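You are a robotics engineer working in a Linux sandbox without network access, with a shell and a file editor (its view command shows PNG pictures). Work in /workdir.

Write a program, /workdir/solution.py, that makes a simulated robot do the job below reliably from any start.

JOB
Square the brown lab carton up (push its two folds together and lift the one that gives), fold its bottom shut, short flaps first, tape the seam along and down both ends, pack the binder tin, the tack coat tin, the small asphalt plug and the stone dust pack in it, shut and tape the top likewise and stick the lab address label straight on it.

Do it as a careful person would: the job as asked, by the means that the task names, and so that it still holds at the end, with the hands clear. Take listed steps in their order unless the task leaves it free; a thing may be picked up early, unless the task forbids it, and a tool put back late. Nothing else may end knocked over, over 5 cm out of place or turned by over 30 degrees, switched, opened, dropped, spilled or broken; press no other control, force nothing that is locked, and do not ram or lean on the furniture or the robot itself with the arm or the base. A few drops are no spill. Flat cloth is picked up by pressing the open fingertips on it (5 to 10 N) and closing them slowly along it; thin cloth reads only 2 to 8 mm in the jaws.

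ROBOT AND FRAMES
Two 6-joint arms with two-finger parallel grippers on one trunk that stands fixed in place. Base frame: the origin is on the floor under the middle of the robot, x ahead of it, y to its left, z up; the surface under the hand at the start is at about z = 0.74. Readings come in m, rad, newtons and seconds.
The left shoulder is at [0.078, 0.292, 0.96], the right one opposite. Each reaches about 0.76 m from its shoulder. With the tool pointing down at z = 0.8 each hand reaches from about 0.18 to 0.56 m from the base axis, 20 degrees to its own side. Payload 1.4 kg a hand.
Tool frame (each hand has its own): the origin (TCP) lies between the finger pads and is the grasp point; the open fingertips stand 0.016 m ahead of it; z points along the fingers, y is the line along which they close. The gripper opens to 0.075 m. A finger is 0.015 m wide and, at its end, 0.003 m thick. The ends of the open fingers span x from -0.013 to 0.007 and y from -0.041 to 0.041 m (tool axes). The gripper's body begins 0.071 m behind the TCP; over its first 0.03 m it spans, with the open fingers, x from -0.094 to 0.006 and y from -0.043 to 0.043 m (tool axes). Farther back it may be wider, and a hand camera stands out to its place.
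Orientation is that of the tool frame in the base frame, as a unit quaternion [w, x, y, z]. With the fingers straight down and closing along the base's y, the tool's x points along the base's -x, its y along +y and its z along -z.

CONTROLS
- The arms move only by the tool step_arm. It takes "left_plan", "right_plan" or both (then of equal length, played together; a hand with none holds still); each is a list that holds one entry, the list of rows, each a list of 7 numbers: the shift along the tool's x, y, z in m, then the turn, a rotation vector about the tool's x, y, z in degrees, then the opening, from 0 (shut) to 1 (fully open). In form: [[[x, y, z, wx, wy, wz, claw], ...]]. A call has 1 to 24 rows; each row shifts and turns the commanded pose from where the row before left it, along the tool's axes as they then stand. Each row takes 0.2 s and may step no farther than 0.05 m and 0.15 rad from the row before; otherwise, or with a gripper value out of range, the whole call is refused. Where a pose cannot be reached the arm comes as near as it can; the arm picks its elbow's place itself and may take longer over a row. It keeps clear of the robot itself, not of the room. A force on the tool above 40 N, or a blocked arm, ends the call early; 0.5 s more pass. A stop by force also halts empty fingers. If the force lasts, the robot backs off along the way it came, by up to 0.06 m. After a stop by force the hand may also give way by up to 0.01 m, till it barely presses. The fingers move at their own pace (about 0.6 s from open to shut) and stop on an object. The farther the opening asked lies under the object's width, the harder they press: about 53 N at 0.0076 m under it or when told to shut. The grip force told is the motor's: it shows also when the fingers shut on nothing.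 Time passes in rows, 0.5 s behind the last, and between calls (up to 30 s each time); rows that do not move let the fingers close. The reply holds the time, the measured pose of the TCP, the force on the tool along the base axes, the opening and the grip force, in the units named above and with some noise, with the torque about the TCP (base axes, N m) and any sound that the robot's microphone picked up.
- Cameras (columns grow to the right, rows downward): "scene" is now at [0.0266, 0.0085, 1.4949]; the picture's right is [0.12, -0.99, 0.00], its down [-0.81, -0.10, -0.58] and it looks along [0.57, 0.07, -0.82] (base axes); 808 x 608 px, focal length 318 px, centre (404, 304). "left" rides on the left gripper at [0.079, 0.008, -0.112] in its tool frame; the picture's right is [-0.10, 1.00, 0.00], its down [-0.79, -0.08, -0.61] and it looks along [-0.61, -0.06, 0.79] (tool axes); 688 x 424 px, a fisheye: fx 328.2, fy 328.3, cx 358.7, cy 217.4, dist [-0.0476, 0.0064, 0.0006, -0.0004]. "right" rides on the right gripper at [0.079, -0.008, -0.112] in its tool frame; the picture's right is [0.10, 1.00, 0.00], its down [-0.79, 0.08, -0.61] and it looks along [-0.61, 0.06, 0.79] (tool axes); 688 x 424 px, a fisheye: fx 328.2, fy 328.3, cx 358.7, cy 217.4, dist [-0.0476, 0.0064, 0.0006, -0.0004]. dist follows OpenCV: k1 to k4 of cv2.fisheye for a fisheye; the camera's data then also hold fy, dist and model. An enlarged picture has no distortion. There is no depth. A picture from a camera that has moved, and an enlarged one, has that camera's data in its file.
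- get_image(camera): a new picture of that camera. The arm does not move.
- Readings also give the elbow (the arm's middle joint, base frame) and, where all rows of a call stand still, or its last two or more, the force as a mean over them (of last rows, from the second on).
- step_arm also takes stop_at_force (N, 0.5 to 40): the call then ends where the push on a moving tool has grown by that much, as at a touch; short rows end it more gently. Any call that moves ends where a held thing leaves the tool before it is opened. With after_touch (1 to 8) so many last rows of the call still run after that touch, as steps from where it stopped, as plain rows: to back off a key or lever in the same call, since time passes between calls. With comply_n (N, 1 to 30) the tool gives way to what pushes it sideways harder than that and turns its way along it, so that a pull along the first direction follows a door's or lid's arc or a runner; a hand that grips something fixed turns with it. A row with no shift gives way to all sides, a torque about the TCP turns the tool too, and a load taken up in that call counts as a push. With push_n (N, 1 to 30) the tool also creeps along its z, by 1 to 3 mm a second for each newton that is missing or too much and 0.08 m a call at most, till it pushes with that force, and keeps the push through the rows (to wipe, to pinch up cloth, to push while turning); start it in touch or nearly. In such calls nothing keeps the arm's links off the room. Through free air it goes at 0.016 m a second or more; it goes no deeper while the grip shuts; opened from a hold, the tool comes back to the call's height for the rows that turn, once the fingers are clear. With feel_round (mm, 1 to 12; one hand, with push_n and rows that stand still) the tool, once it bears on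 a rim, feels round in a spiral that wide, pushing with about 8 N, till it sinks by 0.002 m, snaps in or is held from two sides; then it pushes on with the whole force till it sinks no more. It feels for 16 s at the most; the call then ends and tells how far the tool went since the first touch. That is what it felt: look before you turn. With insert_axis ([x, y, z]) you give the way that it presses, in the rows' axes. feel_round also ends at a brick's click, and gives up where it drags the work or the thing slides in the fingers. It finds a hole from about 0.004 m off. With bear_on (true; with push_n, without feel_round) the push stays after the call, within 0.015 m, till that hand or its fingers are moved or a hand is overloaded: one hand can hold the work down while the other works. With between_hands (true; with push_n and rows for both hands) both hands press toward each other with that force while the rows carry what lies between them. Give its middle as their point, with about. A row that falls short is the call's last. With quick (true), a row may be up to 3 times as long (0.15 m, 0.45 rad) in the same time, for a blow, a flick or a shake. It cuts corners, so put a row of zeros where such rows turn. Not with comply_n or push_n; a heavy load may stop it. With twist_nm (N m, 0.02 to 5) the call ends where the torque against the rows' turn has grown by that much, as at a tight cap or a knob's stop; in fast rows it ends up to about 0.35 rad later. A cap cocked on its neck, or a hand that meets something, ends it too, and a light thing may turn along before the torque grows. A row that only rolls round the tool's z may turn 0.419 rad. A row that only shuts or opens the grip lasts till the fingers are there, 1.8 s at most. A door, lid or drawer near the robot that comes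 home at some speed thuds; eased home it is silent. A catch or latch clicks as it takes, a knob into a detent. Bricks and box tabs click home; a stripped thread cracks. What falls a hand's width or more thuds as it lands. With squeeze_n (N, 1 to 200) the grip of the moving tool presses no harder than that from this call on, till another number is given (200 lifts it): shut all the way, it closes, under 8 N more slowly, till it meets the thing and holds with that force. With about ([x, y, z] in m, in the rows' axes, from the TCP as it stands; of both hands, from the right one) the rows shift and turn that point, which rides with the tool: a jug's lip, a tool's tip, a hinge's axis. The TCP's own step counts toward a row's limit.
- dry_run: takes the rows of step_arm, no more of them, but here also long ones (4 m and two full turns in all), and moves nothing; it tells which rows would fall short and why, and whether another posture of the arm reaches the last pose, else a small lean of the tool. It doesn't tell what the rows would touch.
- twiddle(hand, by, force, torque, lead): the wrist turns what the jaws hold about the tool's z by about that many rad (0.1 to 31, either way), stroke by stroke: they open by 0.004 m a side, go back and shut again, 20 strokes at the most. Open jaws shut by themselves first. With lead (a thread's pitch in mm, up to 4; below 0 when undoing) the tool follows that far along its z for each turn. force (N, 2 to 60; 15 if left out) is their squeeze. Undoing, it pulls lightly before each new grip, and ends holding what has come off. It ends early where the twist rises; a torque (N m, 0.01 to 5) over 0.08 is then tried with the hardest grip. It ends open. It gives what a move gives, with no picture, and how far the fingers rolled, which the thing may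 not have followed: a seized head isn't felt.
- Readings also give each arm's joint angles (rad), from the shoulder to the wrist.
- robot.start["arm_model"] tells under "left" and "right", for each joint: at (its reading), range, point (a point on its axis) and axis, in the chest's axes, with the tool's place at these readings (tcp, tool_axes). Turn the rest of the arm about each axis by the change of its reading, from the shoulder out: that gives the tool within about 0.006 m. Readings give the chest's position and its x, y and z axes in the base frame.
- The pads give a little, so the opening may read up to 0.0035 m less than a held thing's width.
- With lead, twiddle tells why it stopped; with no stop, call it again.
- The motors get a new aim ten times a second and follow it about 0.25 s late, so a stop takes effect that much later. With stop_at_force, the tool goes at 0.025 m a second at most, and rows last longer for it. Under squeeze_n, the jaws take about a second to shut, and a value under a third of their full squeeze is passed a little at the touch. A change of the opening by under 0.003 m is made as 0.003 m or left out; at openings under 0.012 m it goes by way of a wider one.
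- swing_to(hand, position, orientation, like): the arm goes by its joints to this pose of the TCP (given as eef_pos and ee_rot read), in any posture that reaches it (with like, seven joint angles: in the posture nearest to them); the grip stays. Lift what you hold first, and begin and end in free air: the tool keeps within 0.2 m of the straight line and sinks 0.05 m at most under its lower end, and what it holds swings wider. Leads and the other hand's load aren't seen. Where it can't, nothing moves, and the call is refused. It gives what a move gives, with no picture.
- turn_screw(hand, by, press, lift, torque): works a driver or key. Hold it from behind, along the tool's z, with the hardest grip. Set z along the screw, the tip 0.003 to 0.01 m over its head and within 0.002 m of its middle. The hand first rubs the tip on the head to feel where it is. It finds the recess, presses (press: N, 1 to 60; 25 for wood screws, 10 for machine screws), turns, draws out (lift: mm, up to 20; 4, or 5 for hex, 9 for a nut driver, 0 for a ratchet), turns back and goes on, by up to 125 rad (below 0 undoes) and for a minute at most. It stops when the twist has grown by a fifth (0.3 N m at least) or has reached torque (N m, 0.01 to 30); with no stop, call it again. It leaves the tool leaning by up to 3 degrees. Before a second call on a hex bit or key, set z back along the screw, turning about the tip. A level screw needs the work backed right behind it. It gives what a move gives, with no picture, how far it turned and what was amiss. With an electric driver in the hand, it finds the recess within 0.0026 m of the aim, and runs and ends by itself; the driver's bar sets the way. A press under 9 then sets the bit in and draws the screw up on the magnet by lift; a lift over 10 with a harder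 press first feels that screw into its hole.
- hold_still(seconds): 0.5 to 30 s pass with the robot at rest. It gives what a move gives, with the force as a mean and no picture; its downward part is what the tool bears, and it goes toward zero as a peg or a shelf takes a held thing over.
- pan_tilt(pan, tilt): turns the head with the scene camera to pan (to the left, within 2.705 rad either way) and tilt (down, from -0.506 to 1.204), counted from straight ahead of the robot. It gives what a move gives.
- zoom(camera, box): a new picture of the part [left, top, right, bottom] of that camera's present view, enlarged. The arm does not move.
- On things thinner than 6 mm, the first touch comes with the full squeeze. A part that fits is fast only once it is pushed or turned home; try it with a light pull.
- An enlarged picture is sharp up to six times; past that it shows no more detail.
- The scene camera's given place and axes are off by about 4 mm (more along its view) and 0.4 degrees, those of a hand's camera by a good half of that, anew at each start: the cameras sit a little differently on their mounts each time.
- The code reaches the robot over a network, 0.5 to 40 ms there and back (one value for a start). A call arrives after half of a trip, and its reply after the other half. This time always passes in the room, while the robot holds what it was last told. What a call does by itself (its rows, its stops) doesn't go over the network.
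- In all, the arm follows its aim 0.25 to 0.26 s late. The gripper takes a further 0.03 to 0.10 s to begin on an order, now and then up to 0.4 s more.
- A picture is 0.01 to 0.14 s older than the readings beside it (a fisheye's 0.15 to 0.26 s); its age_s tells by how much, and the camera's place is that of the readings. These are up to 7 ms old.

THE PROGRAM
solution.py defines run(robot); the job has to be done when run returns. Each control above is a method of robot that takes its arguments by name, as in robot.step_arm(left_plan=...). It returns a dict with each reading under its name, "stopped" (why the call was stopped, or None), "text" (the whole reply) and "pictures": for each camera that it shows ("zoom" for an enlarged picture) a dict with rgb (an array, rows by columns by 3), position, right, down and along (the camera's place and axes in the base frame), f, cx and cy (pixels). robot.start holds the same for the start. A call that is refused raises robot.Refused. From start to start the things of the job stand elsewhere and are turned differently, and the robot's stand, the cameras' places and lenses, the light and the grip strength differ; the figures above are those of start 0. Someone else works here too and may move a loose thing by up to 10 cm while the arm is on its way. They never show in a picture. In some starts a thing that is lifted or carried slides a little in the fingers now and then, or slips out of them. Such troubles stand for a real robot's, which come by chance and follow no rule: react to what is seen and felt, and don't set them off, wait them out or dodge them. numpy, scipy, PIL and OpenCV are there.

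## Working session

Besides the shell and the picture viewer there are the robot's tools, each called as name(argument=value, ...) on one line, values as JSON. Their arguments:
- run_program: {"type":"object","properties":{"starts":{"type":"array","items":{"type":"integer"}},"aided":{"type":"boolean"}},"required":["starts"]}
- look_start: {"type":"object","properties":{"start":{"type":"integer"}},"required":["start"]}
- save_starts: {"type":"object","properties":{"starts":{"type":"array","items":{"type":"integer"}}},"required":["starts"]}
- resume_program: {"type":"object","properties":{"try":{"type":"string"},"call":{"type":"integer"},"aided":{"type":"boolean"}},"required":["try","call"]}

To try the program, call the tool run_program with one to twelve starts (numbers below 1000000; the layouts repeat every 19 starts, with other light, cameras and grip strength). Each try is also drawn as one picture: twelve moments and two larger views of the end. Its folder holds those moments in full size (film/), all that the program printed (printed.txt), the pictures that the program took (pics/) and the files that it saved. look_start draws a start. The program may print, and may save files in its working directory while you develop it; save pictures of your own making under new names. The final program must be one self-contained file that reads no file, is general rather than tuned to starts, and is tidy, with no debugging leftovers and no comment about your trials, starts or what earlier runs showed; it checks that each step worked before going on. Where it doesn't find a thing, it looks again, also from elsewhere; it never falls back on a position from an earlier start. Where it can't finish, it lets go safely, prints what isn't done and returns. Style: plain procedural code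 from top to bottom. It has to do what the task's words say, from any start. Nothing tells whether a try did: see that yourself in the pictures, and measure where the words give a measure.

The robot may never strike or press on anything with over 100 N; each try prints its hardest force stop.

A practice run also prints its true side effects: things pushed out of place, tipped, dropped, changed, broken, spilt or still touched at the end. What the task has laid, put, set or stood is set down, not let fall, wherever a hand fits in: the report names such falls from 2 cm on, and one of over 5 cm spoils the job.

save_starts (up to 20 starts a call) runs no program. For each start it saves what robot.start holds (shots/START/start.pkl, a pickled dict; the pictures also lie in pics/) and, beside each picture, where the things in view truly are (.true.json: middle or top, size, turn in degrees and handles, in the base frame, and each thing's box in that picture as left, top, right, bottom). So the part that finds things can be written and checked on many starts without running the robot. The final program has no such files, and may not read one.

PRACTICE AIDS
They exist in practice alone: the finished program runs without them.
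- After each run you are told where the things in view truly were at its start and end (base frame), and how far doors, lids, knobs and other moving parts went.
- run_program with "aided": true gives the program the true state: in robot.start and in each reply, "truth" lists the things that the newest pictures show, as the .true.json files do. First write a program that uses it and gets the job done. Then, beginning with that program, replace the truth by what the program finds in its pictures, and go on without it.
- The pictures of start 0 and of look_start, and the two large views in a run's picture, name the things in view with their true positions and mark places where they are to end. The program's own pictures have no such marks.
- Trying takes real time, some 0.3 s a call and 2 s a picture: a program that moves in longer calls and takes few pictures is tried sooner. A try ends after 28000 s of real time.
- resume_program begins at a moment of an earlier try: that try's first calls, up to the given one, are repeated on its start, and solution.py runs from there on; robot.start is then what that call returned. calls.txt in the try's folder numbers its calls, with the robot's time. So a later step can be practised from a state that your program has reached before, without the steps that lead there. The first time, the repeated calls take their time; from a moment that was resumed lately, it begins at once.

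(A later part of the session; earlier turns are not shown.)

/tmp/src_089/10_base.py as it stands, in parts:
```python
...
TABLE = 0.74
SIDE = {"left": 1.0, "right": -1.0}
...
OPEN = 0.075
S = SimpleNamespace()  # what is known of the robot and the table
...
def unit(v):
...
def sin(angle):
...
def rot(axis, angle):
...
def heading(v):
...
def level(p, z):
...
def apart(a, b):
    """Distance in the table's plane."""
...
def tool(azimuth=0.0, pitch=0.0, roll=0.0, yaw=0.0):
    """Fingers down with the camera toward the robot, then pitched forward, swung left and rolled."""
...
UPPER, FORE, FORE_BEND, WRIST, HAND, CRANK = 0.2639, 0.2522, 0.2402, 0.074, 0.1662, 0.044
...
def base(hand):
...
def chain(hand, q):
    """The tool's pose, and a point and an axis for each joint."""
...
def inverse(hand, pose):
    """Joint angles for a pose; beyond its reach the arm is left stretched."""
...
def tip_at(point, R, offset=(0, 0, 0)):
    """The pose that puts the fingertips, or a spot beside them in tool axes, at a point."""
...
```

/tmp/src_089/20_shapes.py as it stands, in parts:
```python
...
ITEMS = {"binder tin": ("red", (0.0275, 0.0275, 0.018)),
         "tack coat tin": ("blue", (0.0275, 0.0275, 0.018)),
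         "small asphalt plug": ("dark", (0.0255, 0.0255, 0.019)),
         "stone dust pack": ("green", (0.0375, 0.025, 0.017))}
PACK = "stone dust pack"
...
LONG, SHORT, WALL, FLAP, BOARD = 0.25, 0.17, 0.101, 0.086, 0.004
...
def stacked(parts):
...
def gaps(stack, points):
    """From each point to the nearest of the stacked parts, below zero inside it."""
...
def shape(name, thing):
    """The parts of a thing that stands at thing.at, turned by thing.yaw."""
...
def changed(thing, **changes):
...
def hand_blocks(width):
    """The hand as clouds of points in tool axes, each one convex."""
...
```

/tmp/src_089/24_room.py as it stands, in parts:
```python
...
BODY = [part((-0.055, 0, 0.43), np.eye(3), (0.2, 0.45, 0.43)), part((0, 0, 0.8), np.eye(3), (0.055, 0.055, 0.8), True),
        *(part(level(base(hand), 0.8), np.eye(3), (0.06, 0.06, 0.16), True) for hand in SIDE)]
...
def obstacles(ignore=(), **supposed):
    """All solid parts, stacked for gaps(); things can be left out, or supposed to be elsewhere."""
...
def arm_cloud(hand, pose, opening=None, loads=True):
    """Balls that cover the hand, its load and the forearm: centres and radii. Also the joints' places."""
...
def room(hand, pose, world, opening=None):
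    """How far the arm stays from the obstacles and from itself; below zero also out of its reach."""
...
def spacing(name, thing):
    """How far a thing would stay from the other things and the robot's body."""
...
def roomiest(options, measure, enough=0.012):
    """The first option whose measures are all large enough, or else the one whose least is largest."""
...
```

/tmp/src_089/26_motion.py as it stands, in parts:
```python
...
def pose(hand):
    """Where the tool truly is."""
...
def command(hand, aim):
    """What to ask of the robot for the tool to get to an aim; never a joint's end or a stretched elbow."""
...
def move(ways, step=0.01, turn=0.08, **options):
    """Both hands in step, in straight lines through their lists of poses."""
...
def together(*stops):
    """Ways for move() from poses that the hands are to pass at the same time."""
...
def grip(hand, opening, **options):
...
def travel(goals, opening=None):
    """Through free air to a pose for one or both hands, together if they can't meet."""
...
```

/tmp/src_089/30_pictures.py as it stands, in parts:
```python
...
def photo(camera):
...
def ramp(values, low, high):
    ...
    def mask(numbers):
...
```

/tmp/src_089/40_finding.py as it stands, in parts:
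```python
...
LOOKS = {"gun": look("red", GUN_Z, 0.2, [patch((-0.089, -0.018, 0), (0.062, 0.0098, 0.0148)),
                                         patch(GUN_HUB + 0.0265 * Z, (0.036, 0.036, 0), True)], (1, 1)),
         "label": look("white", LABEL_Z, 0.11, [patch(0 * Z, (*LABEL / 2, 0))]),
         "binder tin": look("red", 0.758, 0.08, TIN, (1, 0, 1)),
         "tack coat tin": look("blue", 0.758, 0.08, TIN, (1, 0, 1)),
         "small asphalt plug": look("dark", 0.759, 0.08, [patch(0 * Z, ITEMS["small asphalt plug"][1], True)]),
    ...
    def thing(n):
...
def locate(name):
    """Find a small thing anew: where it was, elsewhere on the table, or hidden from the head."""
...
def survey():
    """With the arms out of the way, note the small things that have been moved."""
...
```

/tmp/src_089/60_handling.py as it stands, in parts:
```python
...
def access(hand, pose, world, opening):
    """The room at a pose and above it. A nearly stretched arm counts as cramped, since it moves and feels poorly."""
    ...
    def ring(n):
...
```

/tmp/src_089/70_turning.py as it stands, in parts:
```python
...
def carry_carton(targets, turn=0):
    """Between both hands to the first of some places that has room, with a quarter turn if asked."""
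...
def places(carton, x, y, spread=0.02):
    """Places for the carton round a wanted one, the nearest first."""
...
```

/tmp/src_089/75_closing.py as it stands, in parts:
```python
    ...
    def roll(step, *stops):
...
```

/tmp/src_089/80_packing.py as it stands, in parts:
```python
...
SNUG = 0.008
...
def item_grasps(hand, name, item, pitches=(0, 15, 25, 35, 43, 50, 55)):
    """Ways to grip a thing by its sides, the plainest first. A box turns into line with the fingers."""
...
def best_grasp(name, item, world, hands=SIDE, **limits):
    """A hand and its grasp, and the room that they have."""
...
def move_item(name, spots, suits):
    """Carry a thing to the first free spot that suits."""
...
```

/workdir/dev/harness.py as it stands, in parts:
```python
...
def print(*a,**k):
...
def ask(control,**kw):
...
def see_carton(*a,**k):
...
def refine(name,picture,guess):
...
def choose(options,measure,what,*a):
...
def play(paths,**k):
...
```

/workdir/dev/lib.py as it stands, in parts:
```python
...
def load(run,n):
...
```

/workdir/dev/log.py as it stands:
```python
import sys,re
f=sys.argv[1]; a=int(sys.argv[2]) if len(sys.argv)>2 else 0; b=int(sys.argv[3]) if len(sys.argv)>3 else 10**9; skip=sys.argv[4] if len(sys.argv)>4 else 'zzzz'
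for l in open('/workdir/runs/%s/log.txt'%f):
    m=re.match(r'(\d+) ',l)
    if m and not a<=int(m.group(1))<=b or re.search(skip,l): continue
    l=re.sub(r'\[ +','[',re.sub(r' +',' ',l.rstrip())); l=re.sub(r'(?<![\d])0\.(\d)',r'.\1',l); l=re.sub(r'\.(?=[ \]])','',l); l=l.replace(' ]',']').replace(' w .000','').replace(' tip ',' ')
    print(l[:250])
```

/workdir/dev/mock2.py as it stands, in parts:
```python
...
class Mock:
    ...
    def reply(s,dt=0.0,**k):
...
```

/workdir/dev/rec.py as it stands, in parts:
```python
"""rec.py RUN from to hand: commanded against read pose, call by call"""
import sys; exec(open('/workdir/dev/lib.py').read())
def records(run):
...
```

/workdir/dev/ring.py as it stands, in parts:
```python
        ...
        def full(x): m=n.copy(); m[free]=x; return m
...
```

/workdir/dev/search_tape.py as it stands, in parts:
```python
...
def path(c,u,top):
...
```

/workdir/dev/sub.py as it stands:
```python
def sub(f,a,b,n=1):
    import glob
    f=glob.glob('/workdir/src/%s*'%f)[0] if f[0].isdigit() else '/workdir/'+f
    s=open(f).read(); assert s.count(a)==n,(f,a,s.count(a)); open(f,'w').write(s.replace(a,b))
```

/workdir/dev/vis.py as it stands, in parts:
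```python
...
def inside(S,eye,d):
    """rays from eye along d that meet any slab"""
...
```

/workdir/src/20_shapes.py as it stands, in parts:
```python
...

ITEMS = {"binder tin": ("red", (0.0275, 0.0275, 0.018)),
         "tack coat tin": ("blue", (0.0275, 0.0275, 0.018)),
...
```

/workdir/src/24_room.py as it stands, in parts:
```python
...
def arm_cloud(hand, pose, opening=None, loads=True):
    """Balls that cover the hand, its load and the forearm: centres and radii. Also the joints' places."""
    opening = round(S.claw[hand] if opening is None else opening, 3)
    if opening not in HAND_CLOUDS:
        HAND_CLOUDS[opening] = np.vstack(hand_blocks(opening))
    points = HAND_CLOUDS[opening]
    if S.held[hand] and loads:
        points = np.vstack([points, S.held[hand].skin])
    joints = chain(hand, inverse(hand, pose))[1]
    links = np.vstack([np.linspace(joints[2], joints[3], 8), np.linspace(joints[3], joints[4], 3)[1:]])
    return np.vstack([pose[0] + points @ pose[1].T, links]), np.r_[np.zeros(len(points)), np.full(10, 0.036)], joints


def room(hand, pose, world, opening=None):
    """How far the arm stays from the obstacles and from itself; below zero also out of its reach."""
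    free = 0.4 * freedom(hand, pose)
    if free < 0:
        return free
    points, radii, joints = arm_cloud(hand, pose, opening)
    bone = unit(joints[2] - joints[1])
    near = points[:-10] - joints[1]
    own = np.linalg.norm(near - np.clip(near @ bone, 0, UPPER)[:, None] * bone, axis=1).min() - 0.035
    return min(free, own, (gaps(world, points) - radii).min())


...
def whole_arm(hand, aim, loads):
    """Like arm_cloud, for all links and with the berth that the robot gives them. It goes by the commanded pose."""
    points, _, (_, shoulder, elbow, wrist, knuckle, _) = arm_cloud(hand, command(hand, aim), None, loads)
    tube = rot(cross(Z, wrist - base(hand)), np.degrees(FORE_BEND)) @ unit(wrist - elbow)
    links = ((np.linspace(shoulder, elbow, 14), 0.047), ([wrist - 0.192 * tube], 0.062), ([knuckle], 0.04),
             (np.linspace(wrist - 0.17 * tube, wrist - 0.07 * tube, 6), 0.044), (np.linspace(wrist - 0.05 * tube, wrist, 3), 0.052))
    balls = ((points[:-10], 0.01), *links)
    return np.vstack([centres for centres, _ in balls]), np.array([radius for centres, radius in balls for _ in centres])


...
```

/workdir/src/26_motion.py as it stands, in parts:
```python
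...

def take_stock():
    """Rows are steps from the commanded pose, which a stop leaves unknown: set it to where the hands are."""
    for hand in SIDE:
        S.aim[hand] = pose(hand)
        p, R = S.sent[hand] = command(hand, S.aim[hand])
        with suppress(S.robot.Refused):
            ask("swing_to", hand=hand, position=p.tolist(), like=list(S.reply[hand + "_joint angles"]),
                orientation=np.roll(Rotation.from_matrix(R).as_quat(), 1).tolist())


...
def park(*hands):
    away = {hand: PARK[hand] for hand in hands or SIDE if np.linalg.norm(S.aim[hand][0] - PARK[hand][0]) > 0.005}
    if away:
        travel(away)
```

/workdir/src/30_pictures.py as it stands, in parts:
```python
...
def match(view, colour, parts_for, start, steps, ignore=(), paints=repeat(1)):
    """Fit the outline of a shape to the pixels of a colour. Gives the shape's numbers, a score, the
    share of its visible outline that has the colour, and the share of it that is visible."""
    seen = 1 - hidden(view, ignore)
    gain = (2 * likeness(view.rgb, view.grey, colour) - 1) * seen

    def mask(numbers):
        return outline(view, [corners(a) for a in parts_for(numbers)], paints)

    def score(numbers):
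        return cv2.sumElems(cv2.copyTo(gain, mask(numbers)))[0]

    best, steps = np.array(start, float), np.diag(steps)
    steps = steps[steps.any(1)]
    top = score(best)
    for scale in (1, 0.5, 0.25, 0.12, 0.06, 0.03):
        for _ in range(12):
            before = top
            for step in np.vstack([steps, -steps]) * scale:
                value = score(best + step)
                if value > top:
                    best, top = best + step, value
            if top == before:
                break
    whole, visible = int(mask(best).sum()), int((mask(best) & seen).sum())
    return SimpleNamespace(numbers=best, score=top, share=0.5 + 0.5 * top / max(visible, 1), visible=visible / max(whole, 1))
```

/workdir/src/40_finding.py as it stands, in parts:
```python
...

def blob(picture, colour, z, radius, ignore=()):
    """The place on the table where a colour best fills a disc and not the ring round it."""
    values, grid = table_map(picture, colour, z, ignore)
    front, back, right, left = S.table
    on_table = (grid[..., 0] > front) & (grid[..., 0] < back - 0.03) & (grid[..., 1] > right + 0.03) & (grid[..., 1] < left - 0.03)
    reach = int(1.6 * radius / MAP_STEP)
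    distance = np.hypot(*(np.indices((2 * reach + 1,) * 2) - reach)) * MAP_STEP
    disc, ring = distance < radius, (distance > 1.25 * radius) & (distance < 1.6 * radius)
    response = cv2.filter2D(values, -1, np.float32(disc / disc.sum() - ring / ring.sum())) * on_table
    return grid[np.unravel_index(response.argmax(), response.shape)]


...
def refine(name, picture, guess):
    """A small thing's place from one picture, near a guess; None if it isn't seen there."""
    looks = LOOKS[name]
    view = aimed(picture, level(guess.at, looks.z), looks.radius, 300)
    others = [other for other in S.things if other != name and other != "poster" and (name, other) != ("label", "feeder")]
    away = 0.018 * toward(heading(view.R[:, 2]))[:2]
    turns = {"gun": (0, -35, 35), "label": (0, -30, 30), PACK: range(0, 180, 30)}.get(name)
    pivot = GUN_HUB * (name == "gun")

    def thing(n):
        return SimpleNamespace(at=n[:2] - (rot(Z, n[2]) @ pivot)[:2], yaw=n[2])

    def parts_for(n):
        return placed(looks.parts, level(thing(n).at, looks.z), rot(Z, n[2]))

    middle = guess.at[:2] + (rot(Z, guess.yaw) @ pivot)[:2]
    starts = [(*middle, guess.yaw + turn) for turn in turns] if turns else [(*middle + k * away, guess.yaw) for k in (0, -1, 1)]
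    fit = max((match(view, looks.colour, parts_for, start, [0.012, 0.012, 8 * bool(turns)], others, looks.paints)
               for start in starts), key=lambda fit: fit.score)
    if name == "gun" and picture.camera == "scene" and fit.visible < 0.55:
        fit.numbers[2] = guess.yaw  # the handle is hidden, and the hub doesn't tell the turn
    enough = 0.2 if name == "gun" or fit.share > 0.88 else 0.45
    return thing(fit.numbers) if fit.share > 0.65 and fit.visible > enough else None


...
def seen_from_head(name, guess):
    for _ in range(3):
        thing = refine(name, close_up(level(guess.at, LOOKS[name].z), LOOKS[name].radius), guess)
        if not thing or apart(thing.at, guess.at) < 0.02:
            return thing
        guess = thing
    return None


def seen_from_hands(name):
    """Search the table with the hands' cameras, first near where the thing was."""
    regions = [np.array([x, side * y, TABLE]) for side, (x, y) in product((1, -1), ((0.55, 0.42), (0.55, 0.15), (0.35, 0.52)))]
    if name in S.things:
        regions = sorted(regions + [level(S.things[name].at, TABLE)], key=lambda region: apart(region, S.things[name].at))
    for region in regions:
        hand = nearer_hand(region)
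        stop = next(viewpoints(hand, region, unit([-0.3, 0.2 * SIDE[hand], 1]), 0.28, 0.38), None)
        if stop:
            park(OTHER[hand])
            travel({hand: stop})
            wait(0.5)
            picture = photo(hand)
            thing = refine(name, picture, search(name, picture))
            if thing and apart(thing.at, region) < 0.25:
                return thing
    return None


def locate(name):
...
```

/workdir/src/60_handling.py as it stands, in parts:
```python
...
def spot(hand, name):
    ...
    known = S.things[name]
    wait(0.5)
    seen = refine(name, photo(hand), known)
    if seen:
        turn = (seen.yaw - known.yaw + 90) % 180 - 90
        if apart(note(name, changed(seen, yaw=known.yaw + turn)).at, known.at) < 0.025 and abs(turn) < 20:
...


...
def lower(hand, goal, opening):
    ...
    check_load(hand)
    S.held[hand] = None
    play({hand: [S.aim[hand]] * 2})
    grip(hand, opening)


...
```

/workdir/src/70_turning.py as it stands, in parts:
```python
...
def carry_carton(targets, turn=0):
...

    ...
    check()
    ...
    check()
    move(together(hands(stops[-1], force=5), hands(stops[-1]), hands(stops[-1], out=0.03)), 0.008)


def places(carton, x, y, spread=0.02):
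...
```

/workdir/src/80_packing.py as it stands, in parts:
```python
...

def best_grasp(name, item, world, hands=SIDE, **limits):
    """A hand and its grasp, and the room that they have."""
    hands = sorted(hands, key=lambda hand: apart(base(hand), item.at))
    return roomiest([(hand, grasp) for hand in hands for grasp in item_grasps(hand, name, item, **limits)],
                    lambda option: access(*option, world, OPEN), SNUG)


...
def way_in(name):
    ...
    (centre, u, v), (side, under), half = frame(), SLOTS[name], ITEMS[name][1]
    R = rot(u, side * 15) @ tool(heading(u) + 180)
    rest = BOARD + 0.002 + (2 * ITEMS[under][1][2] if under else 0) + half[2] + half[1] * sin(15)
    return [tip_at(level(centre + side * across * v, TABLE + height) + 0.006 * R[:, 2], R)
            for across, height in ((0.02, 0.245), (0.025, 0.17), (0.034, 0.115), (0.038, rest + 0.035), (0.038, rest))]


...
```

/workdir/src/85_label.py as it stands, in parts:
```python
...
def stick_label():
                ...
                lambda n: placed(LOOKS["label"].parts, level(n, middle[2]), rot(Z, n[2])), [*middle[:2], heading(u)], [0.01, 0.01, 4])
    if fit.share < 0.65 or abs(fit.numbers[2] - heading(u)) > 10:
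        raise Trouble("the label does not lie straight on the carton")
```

```bash
cd /workdir; grep -n "== step 14" runs/089_start161/log.txt; awk '$1>=286 && $1<=345' runs/089_start161/log.txt | cut -c1-220; cat > /tmp/t.py <<'E'
exec(open('/workdir/dev/lib.py').read())
load('089_start161',14)
S.things['carton']=changed(S.things['carton'],at=np.array([.392,-.121]),yaw=-90.2)
item=S.things['binder tin']=SimpleNamespace(at=np.array([.37,.085]),yaw=0)
world=obstacles(['binder tin'])
(h,g),free=best_grasp('binder tin',item,world,['right'],pitches=[0])
car=stacked(shape('carton',S.things['carton']))
def show(h,g):
    q=inverse(h,g); pts,rad,j=arm_cloud(h,g,OPEN); _,o,piv=chain(h,q)
    print(h,g[0],g[1][:,0],'q',q,'room',list(access(h,g,world,OPEN)))
    print('  links',gaps(car,pts[-10:])-rad[-10:], 'hand',gaps(car,pts[:-10]).min(), 'housing',gaps(car,np.array([o[4]+0.04*piv[4]]))-0.036, o[4]+0.04*piv[4])
    print('  elbow',j[2],'wrist',j[3],'knuckle',j[4])
show(h,g)
print(S.error['right'])
E
python3 /tmp/t.py
```

```text
88:291 518 == step 14 pack the binder tin cpu 28
291 518   carton upright [ 0.391 -0.12 ] -90.4 fold 90.0 share 0.95 err [ 1.7 -1.4] 1.4 wall 89 bot 90,90,90,90 top 1,-0,0,0
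291 518 == step 14 pack the binder tin cpu 28
293 518   carton upright [ 0.391 -0.12 ] -90.4 fold 90.0 share 0.95 err [ 0.8 -1.4] 1.6 wall 89 bot -,-,-,- top -,-0,0,-
293 518   choose put the carton (0.39 -0.12 -90) 143
295 518   seen scene binder tin err [-0.1 -0.4]  share 0.91 vis 1.00
295 518   choose put the binder tin down (0.36 0.08 -15) 8
298 526   seen left binder tin err [-0.4  1. ]  share 0.86 vis 1.00
321 556   seen scene binder tin err [ 1.5 -0.6]  share 0.91 vis 1.00
322 556   carton upright [ 0.392 -0.121] -90.2 fold 90.0 share 0.95 err [ 2.3 -1.8] 1.7 wall 89 bot -,-,-,- top -,-0,0,-
326 567   seen right binder tin err [7.4 5.6]  share 0.94 vis 1.00
332 574 pack: a hand is held up
338 589   carton upright [ 0.393 -0.122] -91.3 fold 90.0 share 0.95 err [ 2.7 -0.8] 0.6 wall 89 bot -,90,-,- top -,-0,0,-
338 589   choose put the carton (0.39 -0.12 -90) 52
340 589   seen scene binder tin err [ 1.7 -0.8]  share 0.91 vis 1.00
341 589   carton upright [ 0.391 -0.122] -90.3 fold 90.0 share 0.95 err [ 0.8 -1.3] 1.6 wall 89 bot -,-,-,- top -,-0,0,-
345 600   seen right binder tin err [9.7 8.5]  share 0.93 vis 1.00
right [0.37  0.085 0.768] [-0.779  0.627  0.   ] q [0.804 1.096 1.007 1.039 0.    1.482] room [np.float64(0.021354175040114366), np.float64(-0.0005981506277859842), np.float64(-0.0005981506277859842)]
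  links [0.13  0.112 0.096 0.085 0.077 0.068 0.061 0.061 0.032 0.014] hand -0.0005981506277859842 housing [0.043] [0.432 0.086 0.934]
  elbow [ 0.237 -0.117  1.081] wrist [0.404 0.057 1.008] knuckle [0.404 0.057 0.934]
[ 0.011 -0.015 -0.008  0.064 -0.034  0.019  0.013  0.002 -0.005 -0.002  0.001  0.    -0.001  0.008 -0.   ]
```

```bash
cd /workdir; cat > /tmp/t.py <<'E'
exec(open('/workdir/dev/lib.py').read())
load('089_start161',14)
for cy in (-.121,-.145):
  S.things['carton']=changed(S.things['carton'],at=np.array([.392,cy]),yaw=-90.)
  world=obstacles(['binder tin','feeder','label'])
  print('carton y',cy)
  for x in np.arange(.24,.5,.03):
    row=[]
    for y in np.arange(.04,.2,.02):
        item=SimpleNamespace(at=np.array([x,y]),yaw=0)
        (h,g),free=roomiest([('right',g) for g in item_grasps('right','binder tin',item,[0])],lambda o:access(*o,world,OPEN),1)
        row.append('%4d/%4d'%(free*1000,(heading(-g[1][:,0])-heading(item.at-base(h)[:2])+180)%360-180))
    print('%.2f'%x,' '.join(row))
print(np.arange(.04,.2,.02))
E
python3 /tmp/t.py; python3 dev/log.py 089_start159 380 440 | cut -c1-250
```

```text
carton y -0.121
0.24   12/  30   12/   0   12/   0   12/   0   12/   0   12/   0   12/ -60   12/ -90
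0.27   10/  30   12/  30   12/   0   12/   0   12/   0   12/  60   12/  90   10/ -90
0.30    4/  60    2/  30   12/   0   12/   0   12/ -30   12/  90   12/  90  -30/   0
0.33    5/  60    1/  30    5/   0   12/ -30   12/ -60   12/  90  -30/   0  -30/   0
0.36    1/  30    5/  30    4/ -30   12/ -60   12/  90  -30/   0  -30/   0  -30/   0
0.39    0/  60    5/  30    1/  90   12/  90  -30/   0  -30/   0  -30/   0  -30/   0
0.42    0/  60   -1/  90   -1/ -90  -30/   0  -30/   0  -30/   0  -30/   0  -30/   0
0.45   -1/  90  -11/  90  -30/   0  -30/   0  -30/   0  -30/   0  -30/   0  -30/   0
0.48  -30/   0  -30/   0  -30/   0  -30/   0  -30/   0  -30/   0  -30/   0  -30/   0
carton y -0.145
0.24   12/   0   12/   0   12/   0   12/   0   12/   0   12/   0   12/ -60   12/ -90
0.27   12/  30   12/   0   12/   0   12/   0   12/   0   12/  60   12/  90   10/ -90
0.30    3/  30   12/   0   12/   0   12/   0   12/ -30   12/  90   12/  90  -30/   0
0.33    3/  30    8/ -30   12/   0   12/  30   12/ -60   12/  90  -30/   0  -30/   0
0.36    4/  30    8/ -30   12/ -30   12/ -60   12/  90  -30/   0  -30/   0  -30/   0
0.39    2/  30    8/ -30   12/  90   12/  90  -30/   0  -30/   0  -30/   0  -30/   0
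0.42    3/  60    0/  90   11/  90  -30/   0  -30/   0  -30/   0  -30/   0  -30/   0
0.45    0/  90    0/ -90  -30/   0  -30/   0  -30/   0  -30/   0  -30/   0  -30/   0
0.48  -30/   0  -30/   0  -30/   0  -30/   0  -30/   0  -30/   0  -30/   0  -30/   0
[0.04 0.06 0.08 0.1  0.12 0.14 0.16 0.18]
384 696 seen scene stone dust pack err [1.5 -1.6] .5 share .86 vis 1.00
385 696 carton upright [.391 -.12] -90.6 fold 90.0 share .93 err [2 -2.5] 1.4 wall 89 bot -,-,-,- top -,0,1,-
389 705 seen right stone dust pack err [1.9 1] .0 share .83 vis 1.00
392 708 !! at [('take', 1242), ('shift', 585), ('move', 576)] ('left', array([.199, .524, 1.038]), [.4, -.1, .4]) ('right', array([.282, .112, .778]), [-.2, .3, 1.4])
393 708 pack: the move was stopped: right hand out of reach, approached as far as the arm can: row 4 (row 4: the arm would meet the robot's body; short by .005 m and .0 rad)
398 718 carton upright [.391 -.12] -90.6 fold 90.0 share .93 err [2.5 -2.5] 1.4 wall 89 bot -,-,-,- top -,0,1,-
398 718 choose put the carton (.39 -.12 -90) 61
400 718 seen scene stone dust pack err [2.2 -2] -1.0 share .85 vis 1.00
401 718 carton upright [.391 -.12] -90.6 fold 90.0 share .93 err [2.5 -2.5] 1.4 wall 89 bot -,-,-,- top -,0,-,-
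405 727 seen right stone dust pack err [2.2 1.7] .7 share .83 vis 1.00
410 732 !! at [('take', 1242), ('shift', 585), ('move', 576)] ('left', array([.203, .524, 1.036]), [.6, .2, -.5]) ('right', array([.284, .111, .776]), [4.6, 8.9, -1.4])
411 732 pack: the move was stopped: right hand out of reach, approached as far as the arm can: row 4 (row 4: the arm would meet the robot's body; short by .005 m and .0 rad)
416 741 carton upright [.391 -.12] -90.6 fold 90.0 share .93 err [2.5 -2.5] 1.4 wall 89 bot -,-,-,- top -,0,1,-
416 741 choose put the carton (.39 -.12 -90) 61
418 741 seen scene stone dust pack err [2.2 -1.6] -.5 share .86 vis 1.00
419 741 carton upright [.391 -.12] -90.6 fold 90.0 share .93 err [2.5 -2.5] 1.4 wall 89 bot -,-,-,- top -,0,1,-
423 750 seen right stone dust pack err [2.2 1.4] -.0 share .84 vis 1.00
```

```bash
cd /workdir; cat > /tmp/t.py <<'E'
exec(open('/workdir/dev/lib.py').read())
load('089_start159',15)
print({k:(v.at[:2],round(v.yaw)) for k,v in S.things.items()}, S.table, S.error['right'])
item=SimpleNamespace(at=np.array([.283,.111]),yaw=-61)
world=obstacles([PACK])
(h,g),free=best_grasp(PACK,item,world,['right'],pitches=[0])
print(g,free,inverse(h,g))
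for nm,pp in (('aim',g),('cmd',command(h,g))):
  for k,b in enumerate(hand_blocks(OPEN)):
    pts=pp[0]+b@pp[1].T
    print(nm,k,[round(1000*gaps(stacked([a]),pts).min()) for a in BODY], pts[:,0].min(), pts[:,2].min())
E
python3 /tmp/t.py; grep -n "meet the robot" runs/0[4-8]*/log.txt | cut -c1-200 | tail
```

```text
{'poster': (array([ 0.663, -0.113]), 6), 'carton': (array([ 0.39, -0.12]), -90), 'feeder': (array([0.447, 0.262]), -7), 'label': (array([0.421, 0.266]), -7), 'tack coat tin': (array([ 0.53 , -0.552]), 0), 'small asphalt plug': (array([ 0.673, -0.449]), 0), 'stone dust pack': (array([0.699, 0.268]), 7), 'gun': (array([ 0.278, -0.662]), 36)} [ 0.217  0.917 -0.75   0.65 ] [ 0.003 -0.019  0.013  0.071 -0.02  -0.07   0.017  0.004 -0.002 -0.002 -0.001  0.004  0.002 -0.005  0.   ]
(array([0.283, 0.111, 0.768]), array([[ 0.656, -0.755,  0.   ],
       [-0.755, -0.656,  0.   ],
       [ 0.   ,  0.   , -1.   ]])) 0.01200000000000001 [ 1.159  1.039  1.117  0.985  0.    -1.128]
aim 0 [28, 166, 137, 340] 0.17320909182828173 0.752
aim 1 [106, 269, 153, 437] 0.25094417859122725 0.752
aim 2 [41, 186, 133, 358] 0.18605640210688654 0.8240000000000001
aim 3 [46, 196, 129, 379] 0.19097926179315222 0.848
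aim 4 [67, 190, 143, 369] 0.19488112113745992 0.904
aim 5 [169, 262, 300, 363] 0.31382994042488005 0.873
aim 6 [136, 244, 232, 383] 0.27922645209888614 0.883
cmd 0 [16, 167, 116, 343] 0.16137529117942306 0.7510781155241695
cmd 1 [99, 270, 142, 436] 0.24376181007277117 0.7558269890230899
cmd 2 [30, 186, 113, 359] 0.175134932868072 0.821773692575029
cmd 3 [36, 193, 112, 377] 0.17999443797280001 0.8480731028427311
cmd 4 [61, 182, 128, 361] 0.18195111516602727 0.9028520439122959
cmd 5 [150, 243, 283, 349] 0.29401066174207885 0.8673790737367847
cmd 6 [122, 232, 217, 373] 0.2641386205675391 0.8800335070469485
runs/089_start159/log.txt:112:393 708 pack: the move was stopped: right hand out of reach, approached as far as the arm can: row 4 (row 4: the arm would meet the robot's body; short by 0.005 m and 0.0
runs/089_start159/log.txt:119:411 732 pack: the move was stopped: right hand out of reach, approached as far as the arm can: row 4 (row 4: the arm would meet the robot's body; short by 0.005 m and 0.0
```

```bash
cd /workdir; cat > /tmp/e.py <<'E'
import sys; sys.path.insert(0,'/workdir/dev')
from sub import sub
# A
sub('80','''    R = rot(u, side * 15) @ tool(heading(u) + 180)
    rest = BOARD + 0.002 + (2 * ITEMS[under][1][2] if under else 0) + half[2] + half[1] * sin(15)
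    return [tip_at(level(centre + side * across * v, TABLE + height) + 0.006 * R[:, 2], R)
            for across, height in ((0.02, 0.245), (0.025, 0.17), (0.034, 0.115), (0.038, rest + 0.035), (0.038, rest))]''',
'''    lean, across = (15, 0.038) if side > 0 else (7, 0.032)  # the wrist's housing has to clear the far flap
    R = rot(u, side * lean) @ tool(heading(u) + 180)
    rest = BOARD + 0.002 + (2 * ITEMS[under][1][2] if under else 0) + half[2] + half[1] * sin(lean)
    return [tip_at(level(centre + side * share * across * v, TABLE + height) + 0.006 * R[:, 2], R)
            for share, height in ((0.53, 0.245), (0.66, 0.17), (0.9, 0.115), (1, rest + 0.035), (1, rest))]''')
sub('24','''    joints = chain(hand, inverse(hand, pose))[1]
    links = np.vstack([np.linspace(joints[2], joints[3], 8), np.linspace(joints[3], joints[4], 3)[1:]])
    return np.vstack([pose[0] + points @ pose[1].T, links]), np.r_[np.zeros(len(points)), np.full(10, 0.036)], joints
''','''    _, joints, pivots = chain(hand, inverse(hand, pose))
    links = np.vstack([np.linspace(joints[2], joints[3], 8), np.linspace(joints[3], joints[4], 3)[1:], joints[4] + 0.04 * pivots[4]])
    return pose[0] + points @ pose[1].T, links, joints
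''')
sub('24','''"""Balls that cover the hand, its load and the forearm: centres and radii. Also the joints' places."""''',
 '''"""Points on the hand and its load, the centres of balls that cover the forearm and wrist, and the joints' places."""''')
sub('24','''    points, radii, joints = arm_cloud(hand, pose, opening)
    bone = unit(joints[2] - joints[1])
    near = points[:-10] - joints[1]
    own = np.linalg.norm(near - np.clip(near @ bone, 0, UPPER)[:, None] * bone, axis=1).min() - 0.035
    return min(free, own, (gaps(world, points) - radii).min())
''','''    points, links, joints = arm_cloud(hand, pose, opening)
    bone, near = unit(joints[2] - joints[1]), points - joints[1]
    own = np.linalg.norm(near - np.clip(near @ bone, 0, UPPER)[:, None] * bone, axis=1).min() - 0.035
    if np.any((points[:, 0] < 0.22) & (points[:, 2] < 0.92)):  # the robot keeps the commanded pose off its body
        own = min(own, gaps(stacked(BODY), arm_cloud(hand, command(hand, pose), opening, False)[0]).min() - 0.015)
    around = gaps(world, np.vstack([links, points]))
    return min(free, own, around[:len(links)].min() - 0.036, around[len(links):].min())
''')
sub('24','balls = ((points[:-10], 0.01), *links)','balls = ((points, 0.01), *links)')
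# B
sub('60','''    S.held[hand] = None
    play({hand: [S.aim[hand]] * 2})
    grip(hand, opening)
''','''    S.held[hand].weight = 0.0
    play({hand: [S.aim[hand]] * 2})
    grip(hand, opening)
    S.held[hand] = None
''')
# E
sub('70','''    move(together(hands(stops[-1], force=5), hands(stops[-1]), hands(stops[-1], out=0.03)), 0.008)
''','''    move(together(hands(stops[-1], force=5), hands(stops[-1]), hands(stops[-1], out=0.03)), 0.008)
    return target
''')
sub('70','''    for _ in range(3):
        survey()
        carton = see_carton()
        wanted = choose(targets(carton), lambda place: [spacing("carton", place)], "put the carton", 0.017)
        if apart(carton.at, wanted.at) < tolerance and abs(carton.yaw - wanted.yaw) < 200 * tolerance:
            return carton
        carry_carton([place for place in targets(carton) if apart(place.at, wanted.at) < tolerance])
''','''    tried = []
    for _ in range(3):
        survey()
        carton = see_carton()
        wanted = choose(targets(carton), lambda place: [spacing("carton", place)], "put the carton", 0.017)
        if any(apart(carton.at, place.at) < tolerance and abs(carton.yaw - place.yaw) < 200 * tolerance for place in (wanted, *tried)):
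            return carton
        tried.append(carry_carton([place for place in targets(carton) if apart(place.at, wanted.at) < tolerance]))
''')
# F
sub('26','''def take_stock():
    """Rows are steps from the commanded pose, which a stop leaves unknown: set it to where the hands are."""
    for hand in SIDE:
        S.aim[hand] = pose(hand)
        p, R = S.sent[hand] = command(hand, S.aim[hand])
        with suppress(S.robot.Refused):
            ask("swing_to", hand=hand, position=p.tolist(), like=list(S.reply[hand + "_joint angles"]),
                orientation=np.roll(Rotation.from_matrix(R).as_quat(), 1).tolist())
''','''def anchor(hand, aim):
    """Rows are steps from the commanded pose, which a stop or a joint's end leaves unknown: set it anew."""
    S.aim[hand] = aim
    p, R = S.sent[hand] = command(hand, aim)
    with suppress(S.robot.Refused):
        ask("swing_to", hand=hand, position=p.tolist(), like=list(S.reply[hand + "_joint angles"]),
            orientation=np.roll(Rotation.from_matrix(R).as_quat(), 1).tolist())


def take_stock():
    for hand in SIDE:
        anchor(hand, pose(hand))
''')
sub('26','''    if away:
        travel(away)
''','''    if away:
        travel(away)
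    for hand in away:
        anchor(hand, S.aim[hand])
''')
# G
sub('80','''def best_grasp(name, item, world, hands=SIDE, **limits):
    """A hand and its grasp, and the room that they have."""
    hands = sorted(hands, key=lambda hand: apart(base(hand), item.at))
    return roomiest([(hand, grasp) for hand in hands for grasp in item_grasps(hand, name, item, **limits)],
                    lambda option: access(*option, world, OPEN), SNUG)
''','''def best_grasp(name, item, world):
    """A hand and its grasp, and the room that they have."""
    hands = sorted(SIDE, key=lambda hand: apart(base(hand), item.at))
    return roomiest([(hand, grasp) for hand in hands for grasp in item_grasps(hand, name, item)],
                    lambda option: access(*option, world, OPEN), SNUG)


def packing_grasp(name, item, world):
    """The right hand's grasp from straight above, and its room."""
    return roomiest(item_grasps("right", name, item, [0]), lambda grasp: access("right", grasp, world, OPEN), 2 * SNUG)
''')
sub('80','''    for _ in range(3):
        world = obstacles([name])
        (_, grasp), free = best_grasp(name, locate(name), world, ["right"], pitches=[0])
        if free > 0.004:
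            break
        spots = product(np.arange(0.24, 0.53, 0.04), np.r_[-0.5:-0.33:0.04, 0.06:0.2:0.025])
        move_item(name, sorted(spots, key=lambda spot: abs(apart(spot, base("right")) - 0.4) + 0.1 * apart(spot, S.things[name].at)),
                  lambda target: best_grasp(name, target, world, ["right"], pitches=[0])[1])
''','''    for needed in (0.01, 0.005, 0.003):
        item, world = locate(name), obstacles([name, "table"])
        grasp, free = packing_grasp(name, item, world)
        if free > needed:
            break
        spots = product(np.arange(0.24, 0.53, 0.03), np.r_[-0.5:-0.33:0.04, 0.06:0.2:0.02])
        move_item(name, sorted(spots, key=lambda spot: abs(apart(spot, base("right")) - 0.4) + 0.1 * apart(spot, item.at)),
                  lambda target: packing_grasp(name, target, world)[1] / 2)
''')
# C, D
sub('30','''    """Fit the outline of a shape to the pixels of a colour. Gives the shape's numbers, a score, the
    share of its visible outline that has the colour, and the share of it that is visible."""''',
'''    """Fit the outline of a shape to the pixels of a colour. Gives the shape's numbers, a score, the share
    of it that is visible, and the shares of its visible part and of a band round it that have the colour."""''')
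sub('30','''    whole, visible = int(mask(best).sum()), int((mask(best) & seen).sum())
    return SimpleNamespace(numbers=best, score=top, share=0.5 + 0.5 * top / max(visible, 1), visible=visible / max(whole, 1))
''','''    inside = mask(best)
    band = (cv2.dilate(inside, np.ones((31, 31), np.uint8)) - inside) & seen
    share, around = (0.5 + 0.5 * gain[region > 0].sum() / max(int(region.sum()), 1) for region in (inside & seen, band))
    return SimpleNamespace(numbers=best, score=top, visible=(inside & seen).sum() / max(int(inside.sum()), 1), share=share, around=around)
''')
sub('40','''    enough = 0.2 if name == "gun" or fit.share > 0.88 else 0.45
    return thing(fit.numbers) if fit.share > 0.65 and fit.visible > enough else None
''','''    shows = fit.visible > (0.2 if name == "gun" or fit.share > 0.88 else 0.45)
    stands_out = fit.share > (0.55 if name == "label" else 0.65) and fit.around < 0.75
    return thing(fit.numbers) if shows and stands_out and on_table(fit.numbers) else None
''')
sub('40','''def blob(picture''','''def on_table(places):
    front, back, right, left = S.table
    x, y = places[..., 0], places[..., 1]
    return (x > front) & (x < back - 0.03) & (y > right + 0.03) & (y < left - 0.03)


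def blob(picture''')
sub('40','''    front, back, right, left = S.table
    on_table = (grid[..., 0] > front) & (grid[..., 0] < back - 0.03) & (grid[..., 1] > right + 0.03) & (grid[..., 1] < left - 0.03)
''','')
sub('40','ring / ring.sum())) * on_table\n','ring / ring.sum())) * on_table(grid)\n')
sub('60','''    seen = refine(name, photo(hand), known)
    if seen:
''','''    picture = photo(hand)
    if seen := refine(name, picture, known):
        if LOOKS[name].colour == "dark":  # a slanting view can't tell how far off it is from its shadow
            sight = unit(level(seen.at, LOOKS[name].z) - picture.position)
            away = unit(sight[:2])
            seen.at -= ramp(-sight[2], 0.7, 0.45) * np.clip((seen.at - known.at[:2]) @ away, -0.035, 0.035) * away
''')
sub('85','if fit.share < 0.65 or','if fit.share < 0.6 or')
E
python3 /tmp/e.py; grep -n "arm_cloud" src/* dev/harness.py dev/mock*.py dev/lib.py; grep -n "best_grasp\|\.at\b.*\[:2\]" dev/harness.py dev/mock*.py; cat dev/harness.py
```

```text
src/24_room.py:17:def arm_cloud(hand, pose, opening=None, loads=True):
src/24_room.py:35:    points, links, joints = arm_cloud(hand, pose, opening)
src/24_room.py:39:        own = min(own, gaps(stacked(BODY), arm_cloud(hand, command(hand, pose), opening, False)[0]).min() - 0.015)
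src/24_room.py:50:    """Like arm_cloud, for all links and with the berth that the robot gives them. It goes by the commanded pose."""
src/24_room.py:51:    points, _, (_, shoulder, elbow, wrist, knuckle, _) = arm_cloud(hand, command(hand, aim), None, loads)
src/50_calibrate.py:125:                 if (arm_cloud(hand, pose)[0][:, 1] * side).min() > 0.04]
dev/mock2.py:32:                    pts,rad,_=arm_cloud(h,s.P[h] if not NOISE else true_pose(h,inverse(h,s.P[h]),S.error[h]),s.r[h+'_grip_width']+0.008*(s.between(h)>0))
dev/mock2.py:67:        points,radii,joints=arm_cloud(hand,P[hand],None,False)
dev/lib.py:9:        points,radii,joints=arm_cloud(hand,poses[hand],o,False)
dev/harness.py:34:    _find(); P=[(th.at,_TRUTH[_NAME.get(n,n)]['centre'][:2]) for n,th in S.things.items() if n in LOOKS and _NAME.get(n,n) in _TRUTH]
dev/harness.py:53:    return '%s err %s %s'%(name,((th.at-_g(t['centre'])[:2])*1000).round(1),'%.1f'%((th.yaw-t['yaw']-90*(name=='label')+90)%180-90) if name in('gun','label',PACK) else '')
dev/harness.py:62:    print('  carton',th.stance,th.at.round(3),'%.1f fold %.1f'%(th.yaw,th.fold),'share %.2f'%max(_MS[-max(1,len(a)):],key=lambda m:m.score).share,*(('err',((th.at-c[:2])*1000).round(1),'%.1f'%((th.yaw-yaw+90)%180-90)) if c is not None else ()),s); return th
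dev/harness.py:80:    if isinstance(o,SimpleNamespace): return '(%.2f %.2f %.0f)'%(*o.at[:2],o.yaw)
dev/mock_stubs.py:39:    if isinstance(o,SimpleNamespace): return '(%.2f %.2f %.0f)'%(*o.at[:2],o.yaw)
import pickle as _pickle, time as _time, os as _os, sys as _sys, builtins as _b, traceback as _tb
np.set_printoptions(precision=3,suppress=True,linewidth=220)
_G=globals(); TRACE=_G.get('TRACE',()); RESUME=_G.get('RESUME'); LAST=_G.get('LAST',99); ONLY=_G.get('ONLY')
_N=[0]; _TRUTH={}
def print(*a,**k):
    with open('log.txt','a') as f: _b.print('%d %.0f'%(_N[0],S.reply['time']),*a,**k,file=f)
_solve=solve_errors
def solve_errors(reference,pictures):
    _pickle.dump((reference,pictures,S.things,S.overview,S.table,_TRUTH),open('calib.pkl','wb'))
    r=_solve(reference,pictures); print('solved',len(r[2]),(r[0]['scene']*1000).round(1),*[(np.degrees(r[0][h][:6]).round(1),(r[0][h][6:]*1000).round(0)) for h in SIDE])
    return r
_ask=ask
def ask(control,**kw):
    r=_ask(control,**kw); _N[0]+=1
    if control=='step_arm' and len(S.sent)==2 and not r.get('stopped'):
        for h in SIDE:
            if np.linalg.norm(S.aim[h][0]-PARK[h][0])<0.005 and h+'_plan' in kw and len(kw[h+'_plan'][0])<24 and np.linalg.norm(d:=read_pose(r,h)[0]-S.sent[h][0])>0.012: print('  !! drift',h,(d*1000).round())
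    if 'left_eef_pos' in r and len(S.sent)==2:
        with open('rec.pkl','ab') as f: _pickle.dump(dict(n=_N[0],control=control,rows={h:len(kw[h+'_plan'][0]) for h in SIDE if h+'_plan' in kw},where=[(f.name,f.lineno) for f in _tb.extract_stack() if f.name not in('ask','play','run','attempt','<module>')][-5:],
            sent=dict(S.sent),aim=dict(S.aim),pose={h:pose(h) for h in SIDE},read={h:read_pose(r,h) for h in SIDE},force={h:r[h+'_force'] for h in SIDE},width={h:width(h) for h in SIDE},
            text=[l for l in r['text'].split('\n') if not l.startswith(('left_','right_','time','chest','head pan'))],truth=r.get('truth')),f)
    for t in r.get('truth') or []: _TRUTH[t['name']]=dict(t,n=_N[0])
    h=[l for l in r['text'].split('\n') if l.startswith('heard')]
    if any('thud' in l for l in h): print('  !!',*h)
    if r.get('stopped') and 'stop_at_force' not in kw: print('  !! stopped',r['stopped'])
    return r
def _t(n,age=3):
    t=_TRUTH.get(n); return t if t and t['n']>=_N[0]-age else None
def _g(p):
    """truth -> the program's frame"""
    p=np.array(p,float); a,d=getattr(S,'gauge',(0,np.zeros(2))); return rot(Z,a)@p+[*d,0]
_find=find_things
def find_things():
    _find(); P=[(th.at,_TRUTH[_NAME.get(n,n)]['centre'][:2]) for n,th in S.things.items() if n in LOOKS and _NAME.get(n,n) in _TRUTH]
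    if len(P)>2:
        A,B=np.array(P).transpose(1,0,2); a,b=A-A.mean(0),B-B.mean(0); ang=np.degrees(np.arctan2((b[:,0]*a[:,1]-b[:,1]*a[:,0]).sum(),(a*b).sum()))
        S.gauge=(ang,A.mean(0)-rot(Z,ang)[:2,:2]@B.mean(0)); print('  gauge %.2f'%ang,((A.mean(0)-B.mean(0))*1000).round(1),[((x-_g([*y,0])[:2])*1000).round().tolist() for x,y in P])
def _carton():
    g=lambda n:_t(('brown lab carton '+n).strip()); l,r,f,b=g('left wall'),g('right wall'),g(''),g('back wall'); s=''; c=yaw=None
    if l and r:
        l,r=np.array(l['centre']),np.array(r['centre']); c=(l+r)/2; yaw=heading(r-l)
    elif f and b: c=(np.array(f['centre'])+b['centre'])/2; yaw=f['yaw']
    elif f and (l or r):
        w=l or r; yaw=f['yaw']; c=np.array(w['centre'])+(1 if l else -1)*0.127*toward(yaw)
    a=lambda n:'%.0f'%g(n)['now'] if g(n) else '-'
    s='wall %s bot %s top %s'%(a('left wall') if g('left wall') else a('right wall'),*[','.join(a(f'{n} {e} flap') for n in('left','right','back','front')) for e in('bottom','top')])
    if l is not None and r is not None: s='L%s R%s '%(_g(l),_g(r))*('carry_carton' in FINE)+s
    return (None,None,s) if c is None else (_g(c),yaw+getattr(S,'gauge',[0])[0],s)
_NAME={'gun':'red tape gun','label':'lab address label','feeder':'label feeder'}
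def _err(name,th):
    t=_t(_NAME.get(name,name))
    if not t or not th: return '%s %s'%(name,None if not th else th.at.round(3))
    return '%s err %s %s'%(name,((th.at-_g(t['centre'])[:2])*1000).round(1),'%.1f'%((th.yaw-t['yaw']-90*(name=='label')+90)%180-90) if name in('gun','label',PACK) else '')
_match=match; _M=[None]; _MS=[]
def match(*a,**k):
    _M[0]=_match(*a,**k); _MS.append(_M[0]); return _M[0]
_see=see_carton
def see_carton(*a,**k):
    try: th=_see(*a,**k)
    except Trouble: print('  see_carton failed',max(_MS[-max(1,len(a)):],key=lambda m:m.score),_carton()); raise
    c,yaw,s=_carton()
    print('  carton',th.stance,th.at.round(3),'%.1f fold %.1f'%(th.yaw,th.fold),'share %.2f'%max(_MS[-max(1,len(a)):],key=lambda m:m.score).share,*(('err',((th.at-c[:2])*1000).round(1),'%.1f'%((th.yaw-yaw+90)%180-90)) if c is not None else ()),s); return th
_refine=refine
def refine(name,picture,guess):
    th=_refine(name,picture,guess)
    if picture.camera!='scene': _pickle.dump((name,changed(picture,rgb=cv2.imencode('.png',picture.rgb)[1]),guess,_state(),{k:v for k,v in S.reply.items() if k!='pictures'},_t(_NAME.get(name,name))),open('spot%d.pkl'%_N[0],'wb'))
    if picture is not S.overview: print('  seen',picture.camera,_err(name,th),'share %.2f vis %.2f'%(_M[0].share,_M[0].visible))
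    return th
_regauge=regauge_gun
def regauge_gun(*a,**k):
    g=S.held['right'].grasp
    _regauge(*a,**k); h=S.held['right'].grasp; t=_t('red tape gun',1)
    print('  regauge',(g[1].T@(h[0]-g[0])*1000).round(1),'%.1f'%np.degrees(rotvec(g[1].T@h[1])[1]),t and 't%s'%t['tilt'],S.heard[-25:])
_taped=taped
def taped(picture,*a):
    ok=_taped(picture,*a); print('  taped',picture.camera,ok)
    cv2.imwrite('tail_%04d_%s_%s.png'%(_N[0],picture.camera,ok),aimed(picture,(a[0]+a[1])/2,0.14,200).rgb[...,::-1].astype(np.uint8)); return ok
_choose=choose
def brief(o):
    if isinstance(o,SimpleNamespace): return '(%.2f %.2f %.0f)'%(*o.at[:2],o.yaw)
    if isinstance(o,np.ndarray): return str(o.round(3)) if o.ndim==1 else 'z'+str(o[:,2].round(2))
    if isinstance(o,(tuple,list)): return '['+' '.join(map(brief,o))+']'
    return str(o)
def choose(options,measure,what,*a):
    o=_choose(options,measure,what,*a); print('  choose',what,brief(o),'%.0f'%(1000*min(measure(o)))); return o
_play=play
FINE=_G.get('FINE',{})
def play(paths,**k):
    fine=[FINE[f.name] for f in _tb.extract_stack() if f.name in FINE]; n=max(map(len,paths.values()))
    if fine and n>fine[0] and not any(f.name in('travel','park') for f in _tb.extract_stack()):
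        for i in range(0,n,fine[0]): play({h:p[i:i+fine[0]] or p[-1:] for h,p in paths.items()},**k)
        return
    try: r=_play(paths,**k)
    except Trouble:
        print('  !! at',[(f.name,f.lineno) for f in _tb.extract_stack()][-4:-1],*[(h,tip(h),S.reply[h+'_force']) for h in SIDE]); ask('get_image',camera='scene'); raise
    st=[f for f in _tb.extract_stack() if f.name in TRACE]
    if st and not any(f.name in('travel','park') for f in _tb.extract_stack()):
        if _G.get('ZOOM'): cv2.imwrite('z%04d.png'%_N[0],close_up(np.array(_G['ZOOM'][:3]),_G['ZOOM'][3]).rgb[...,::-1])
        else: ask('get_image',camera='scene')
        c,yaw,s=_carton(); o=''
        for h in paths:
            p,R=pose(h); o+=' %s tip %s off %s F %s w %.3f'%(h[0],tip(h),((p-S.aim[h][0])*1000).round(0),np.round(S.reply[h+'_force']),width(h))
            if st[-1].name=='carry_carton': o=o[:o.rindex(' off')]+' y%.0f F%.0f'%(R[1,1]*100,S.reply[h+'_force'][1])
            if S.held[h] and (t:=_t(_NAME.get(S.held[h].name,S.held[h].name))): o+=' %s %s y%s t%s'%(S.held[h].name[:3],_g(t['centre']),t['yaw'],t['tilt'])
        if 'label' in st[-1].name and (t:=_t('lab address label',1)): s='lab %s y%.1f t%s %s'%(_g(t['centre']),t['yaw']+S.gauge[0],t['tilt'],t['foot_top_z'])
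        print('   ',st[-1].name[:6],st[-1].lineno,o,'|',None if c is None else c.round(3),None if yaw is None else round(yaw,1),s,S.heard[-30:].replace('heard: ',''))
    return r
def _tails(tag):
    park(); see_carton(); centre,u,v=frame(); pics={}
    for hand,side in SIDE.items():
        target=centre-side*LONG/2*u+0.02*Z
        stop=next(viewpoints(hand,target,unit(-side*u+0.8*Z-0.3*v),0.2,0.3),None)
        if stop: travel({hand:stop}); wait(0.5); pics[hand]=aimed(photo(hand),target,0.12,300); cv2.imwrite('tail_%s_%s.png'%(tag,hand),pics[hand].rgb[...,::-1].astype(np.uint8))
    _pickle.dump((pics,S.things['carton']),open('tail_%s.pkl'%tag,'wb')); park()
def _state(): return {k:v for k,v in vars(S).items() if k not in('robot','reply')}
def run(robot):
    first=0
    global RESUME
    if isinstance(RESUME,list):
        def _when(r):
            n=_pickle.load(open('/workdir/runs/%s/ckpt%d.pkl'%r,'rb'))['calls']
            return next(float(l.split()[1]) for l in open('/workdir/runs/%s/calls.txt'%r[0]) if l.split()[0]==str(n))
        RESUME=min(RESUME,key=lambda r:abs(_when(r)-robot.start['time']))
    if RESUME:
        vars(S).update(_pickle.load(open('/workdir/runs/%s/ckpt%d.pkl'%RESUME,'rb'))); S.robot,S.reply=robot,robot.start; first=RESUME[1]; _N[0]=S.calls
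    else: begin(robot)
    steps=list(enumerate(STEPS))[first:LAST+1] if not ONLY else [(n,STEPS[n] if isinstance(n,int) else n) for n in ONLY if not isinstance(n,int) or n>=first]
    for k,(number,(what,step,*arguments)) in enumerate(steps):
        number=number if isinstance(number,int) else 50+k
        S.calls=_N[0]; _pickle.dump(_state(),open('ckpt%d.pkl'%number,'wb')); print('== step',number,what,'cpu %.0f'%_time.process_time())
        try: ok=attempt(_G[step.__name__] if not isinstance(step,str) else _G[step],*arguments)
        except Exception: print(_tb.format_exc()); _b.print('CRASH in',what); return
        if ok and what.startswith('tape') and _G.get('TAILS'):
            try: _tails(what.split()[-1])
            except Exception: print(_tb.format_exc())
        if not ok: print('FAILED',what); _b.print('FAILED',what); return
    S.calls=_N[0]; _pickle.dump(_state(),open('ckpt%d.pkl'%(number+1),'wb')); print('== end')
    park(); ask('get_image',camera='scene'); print(_carton())
```

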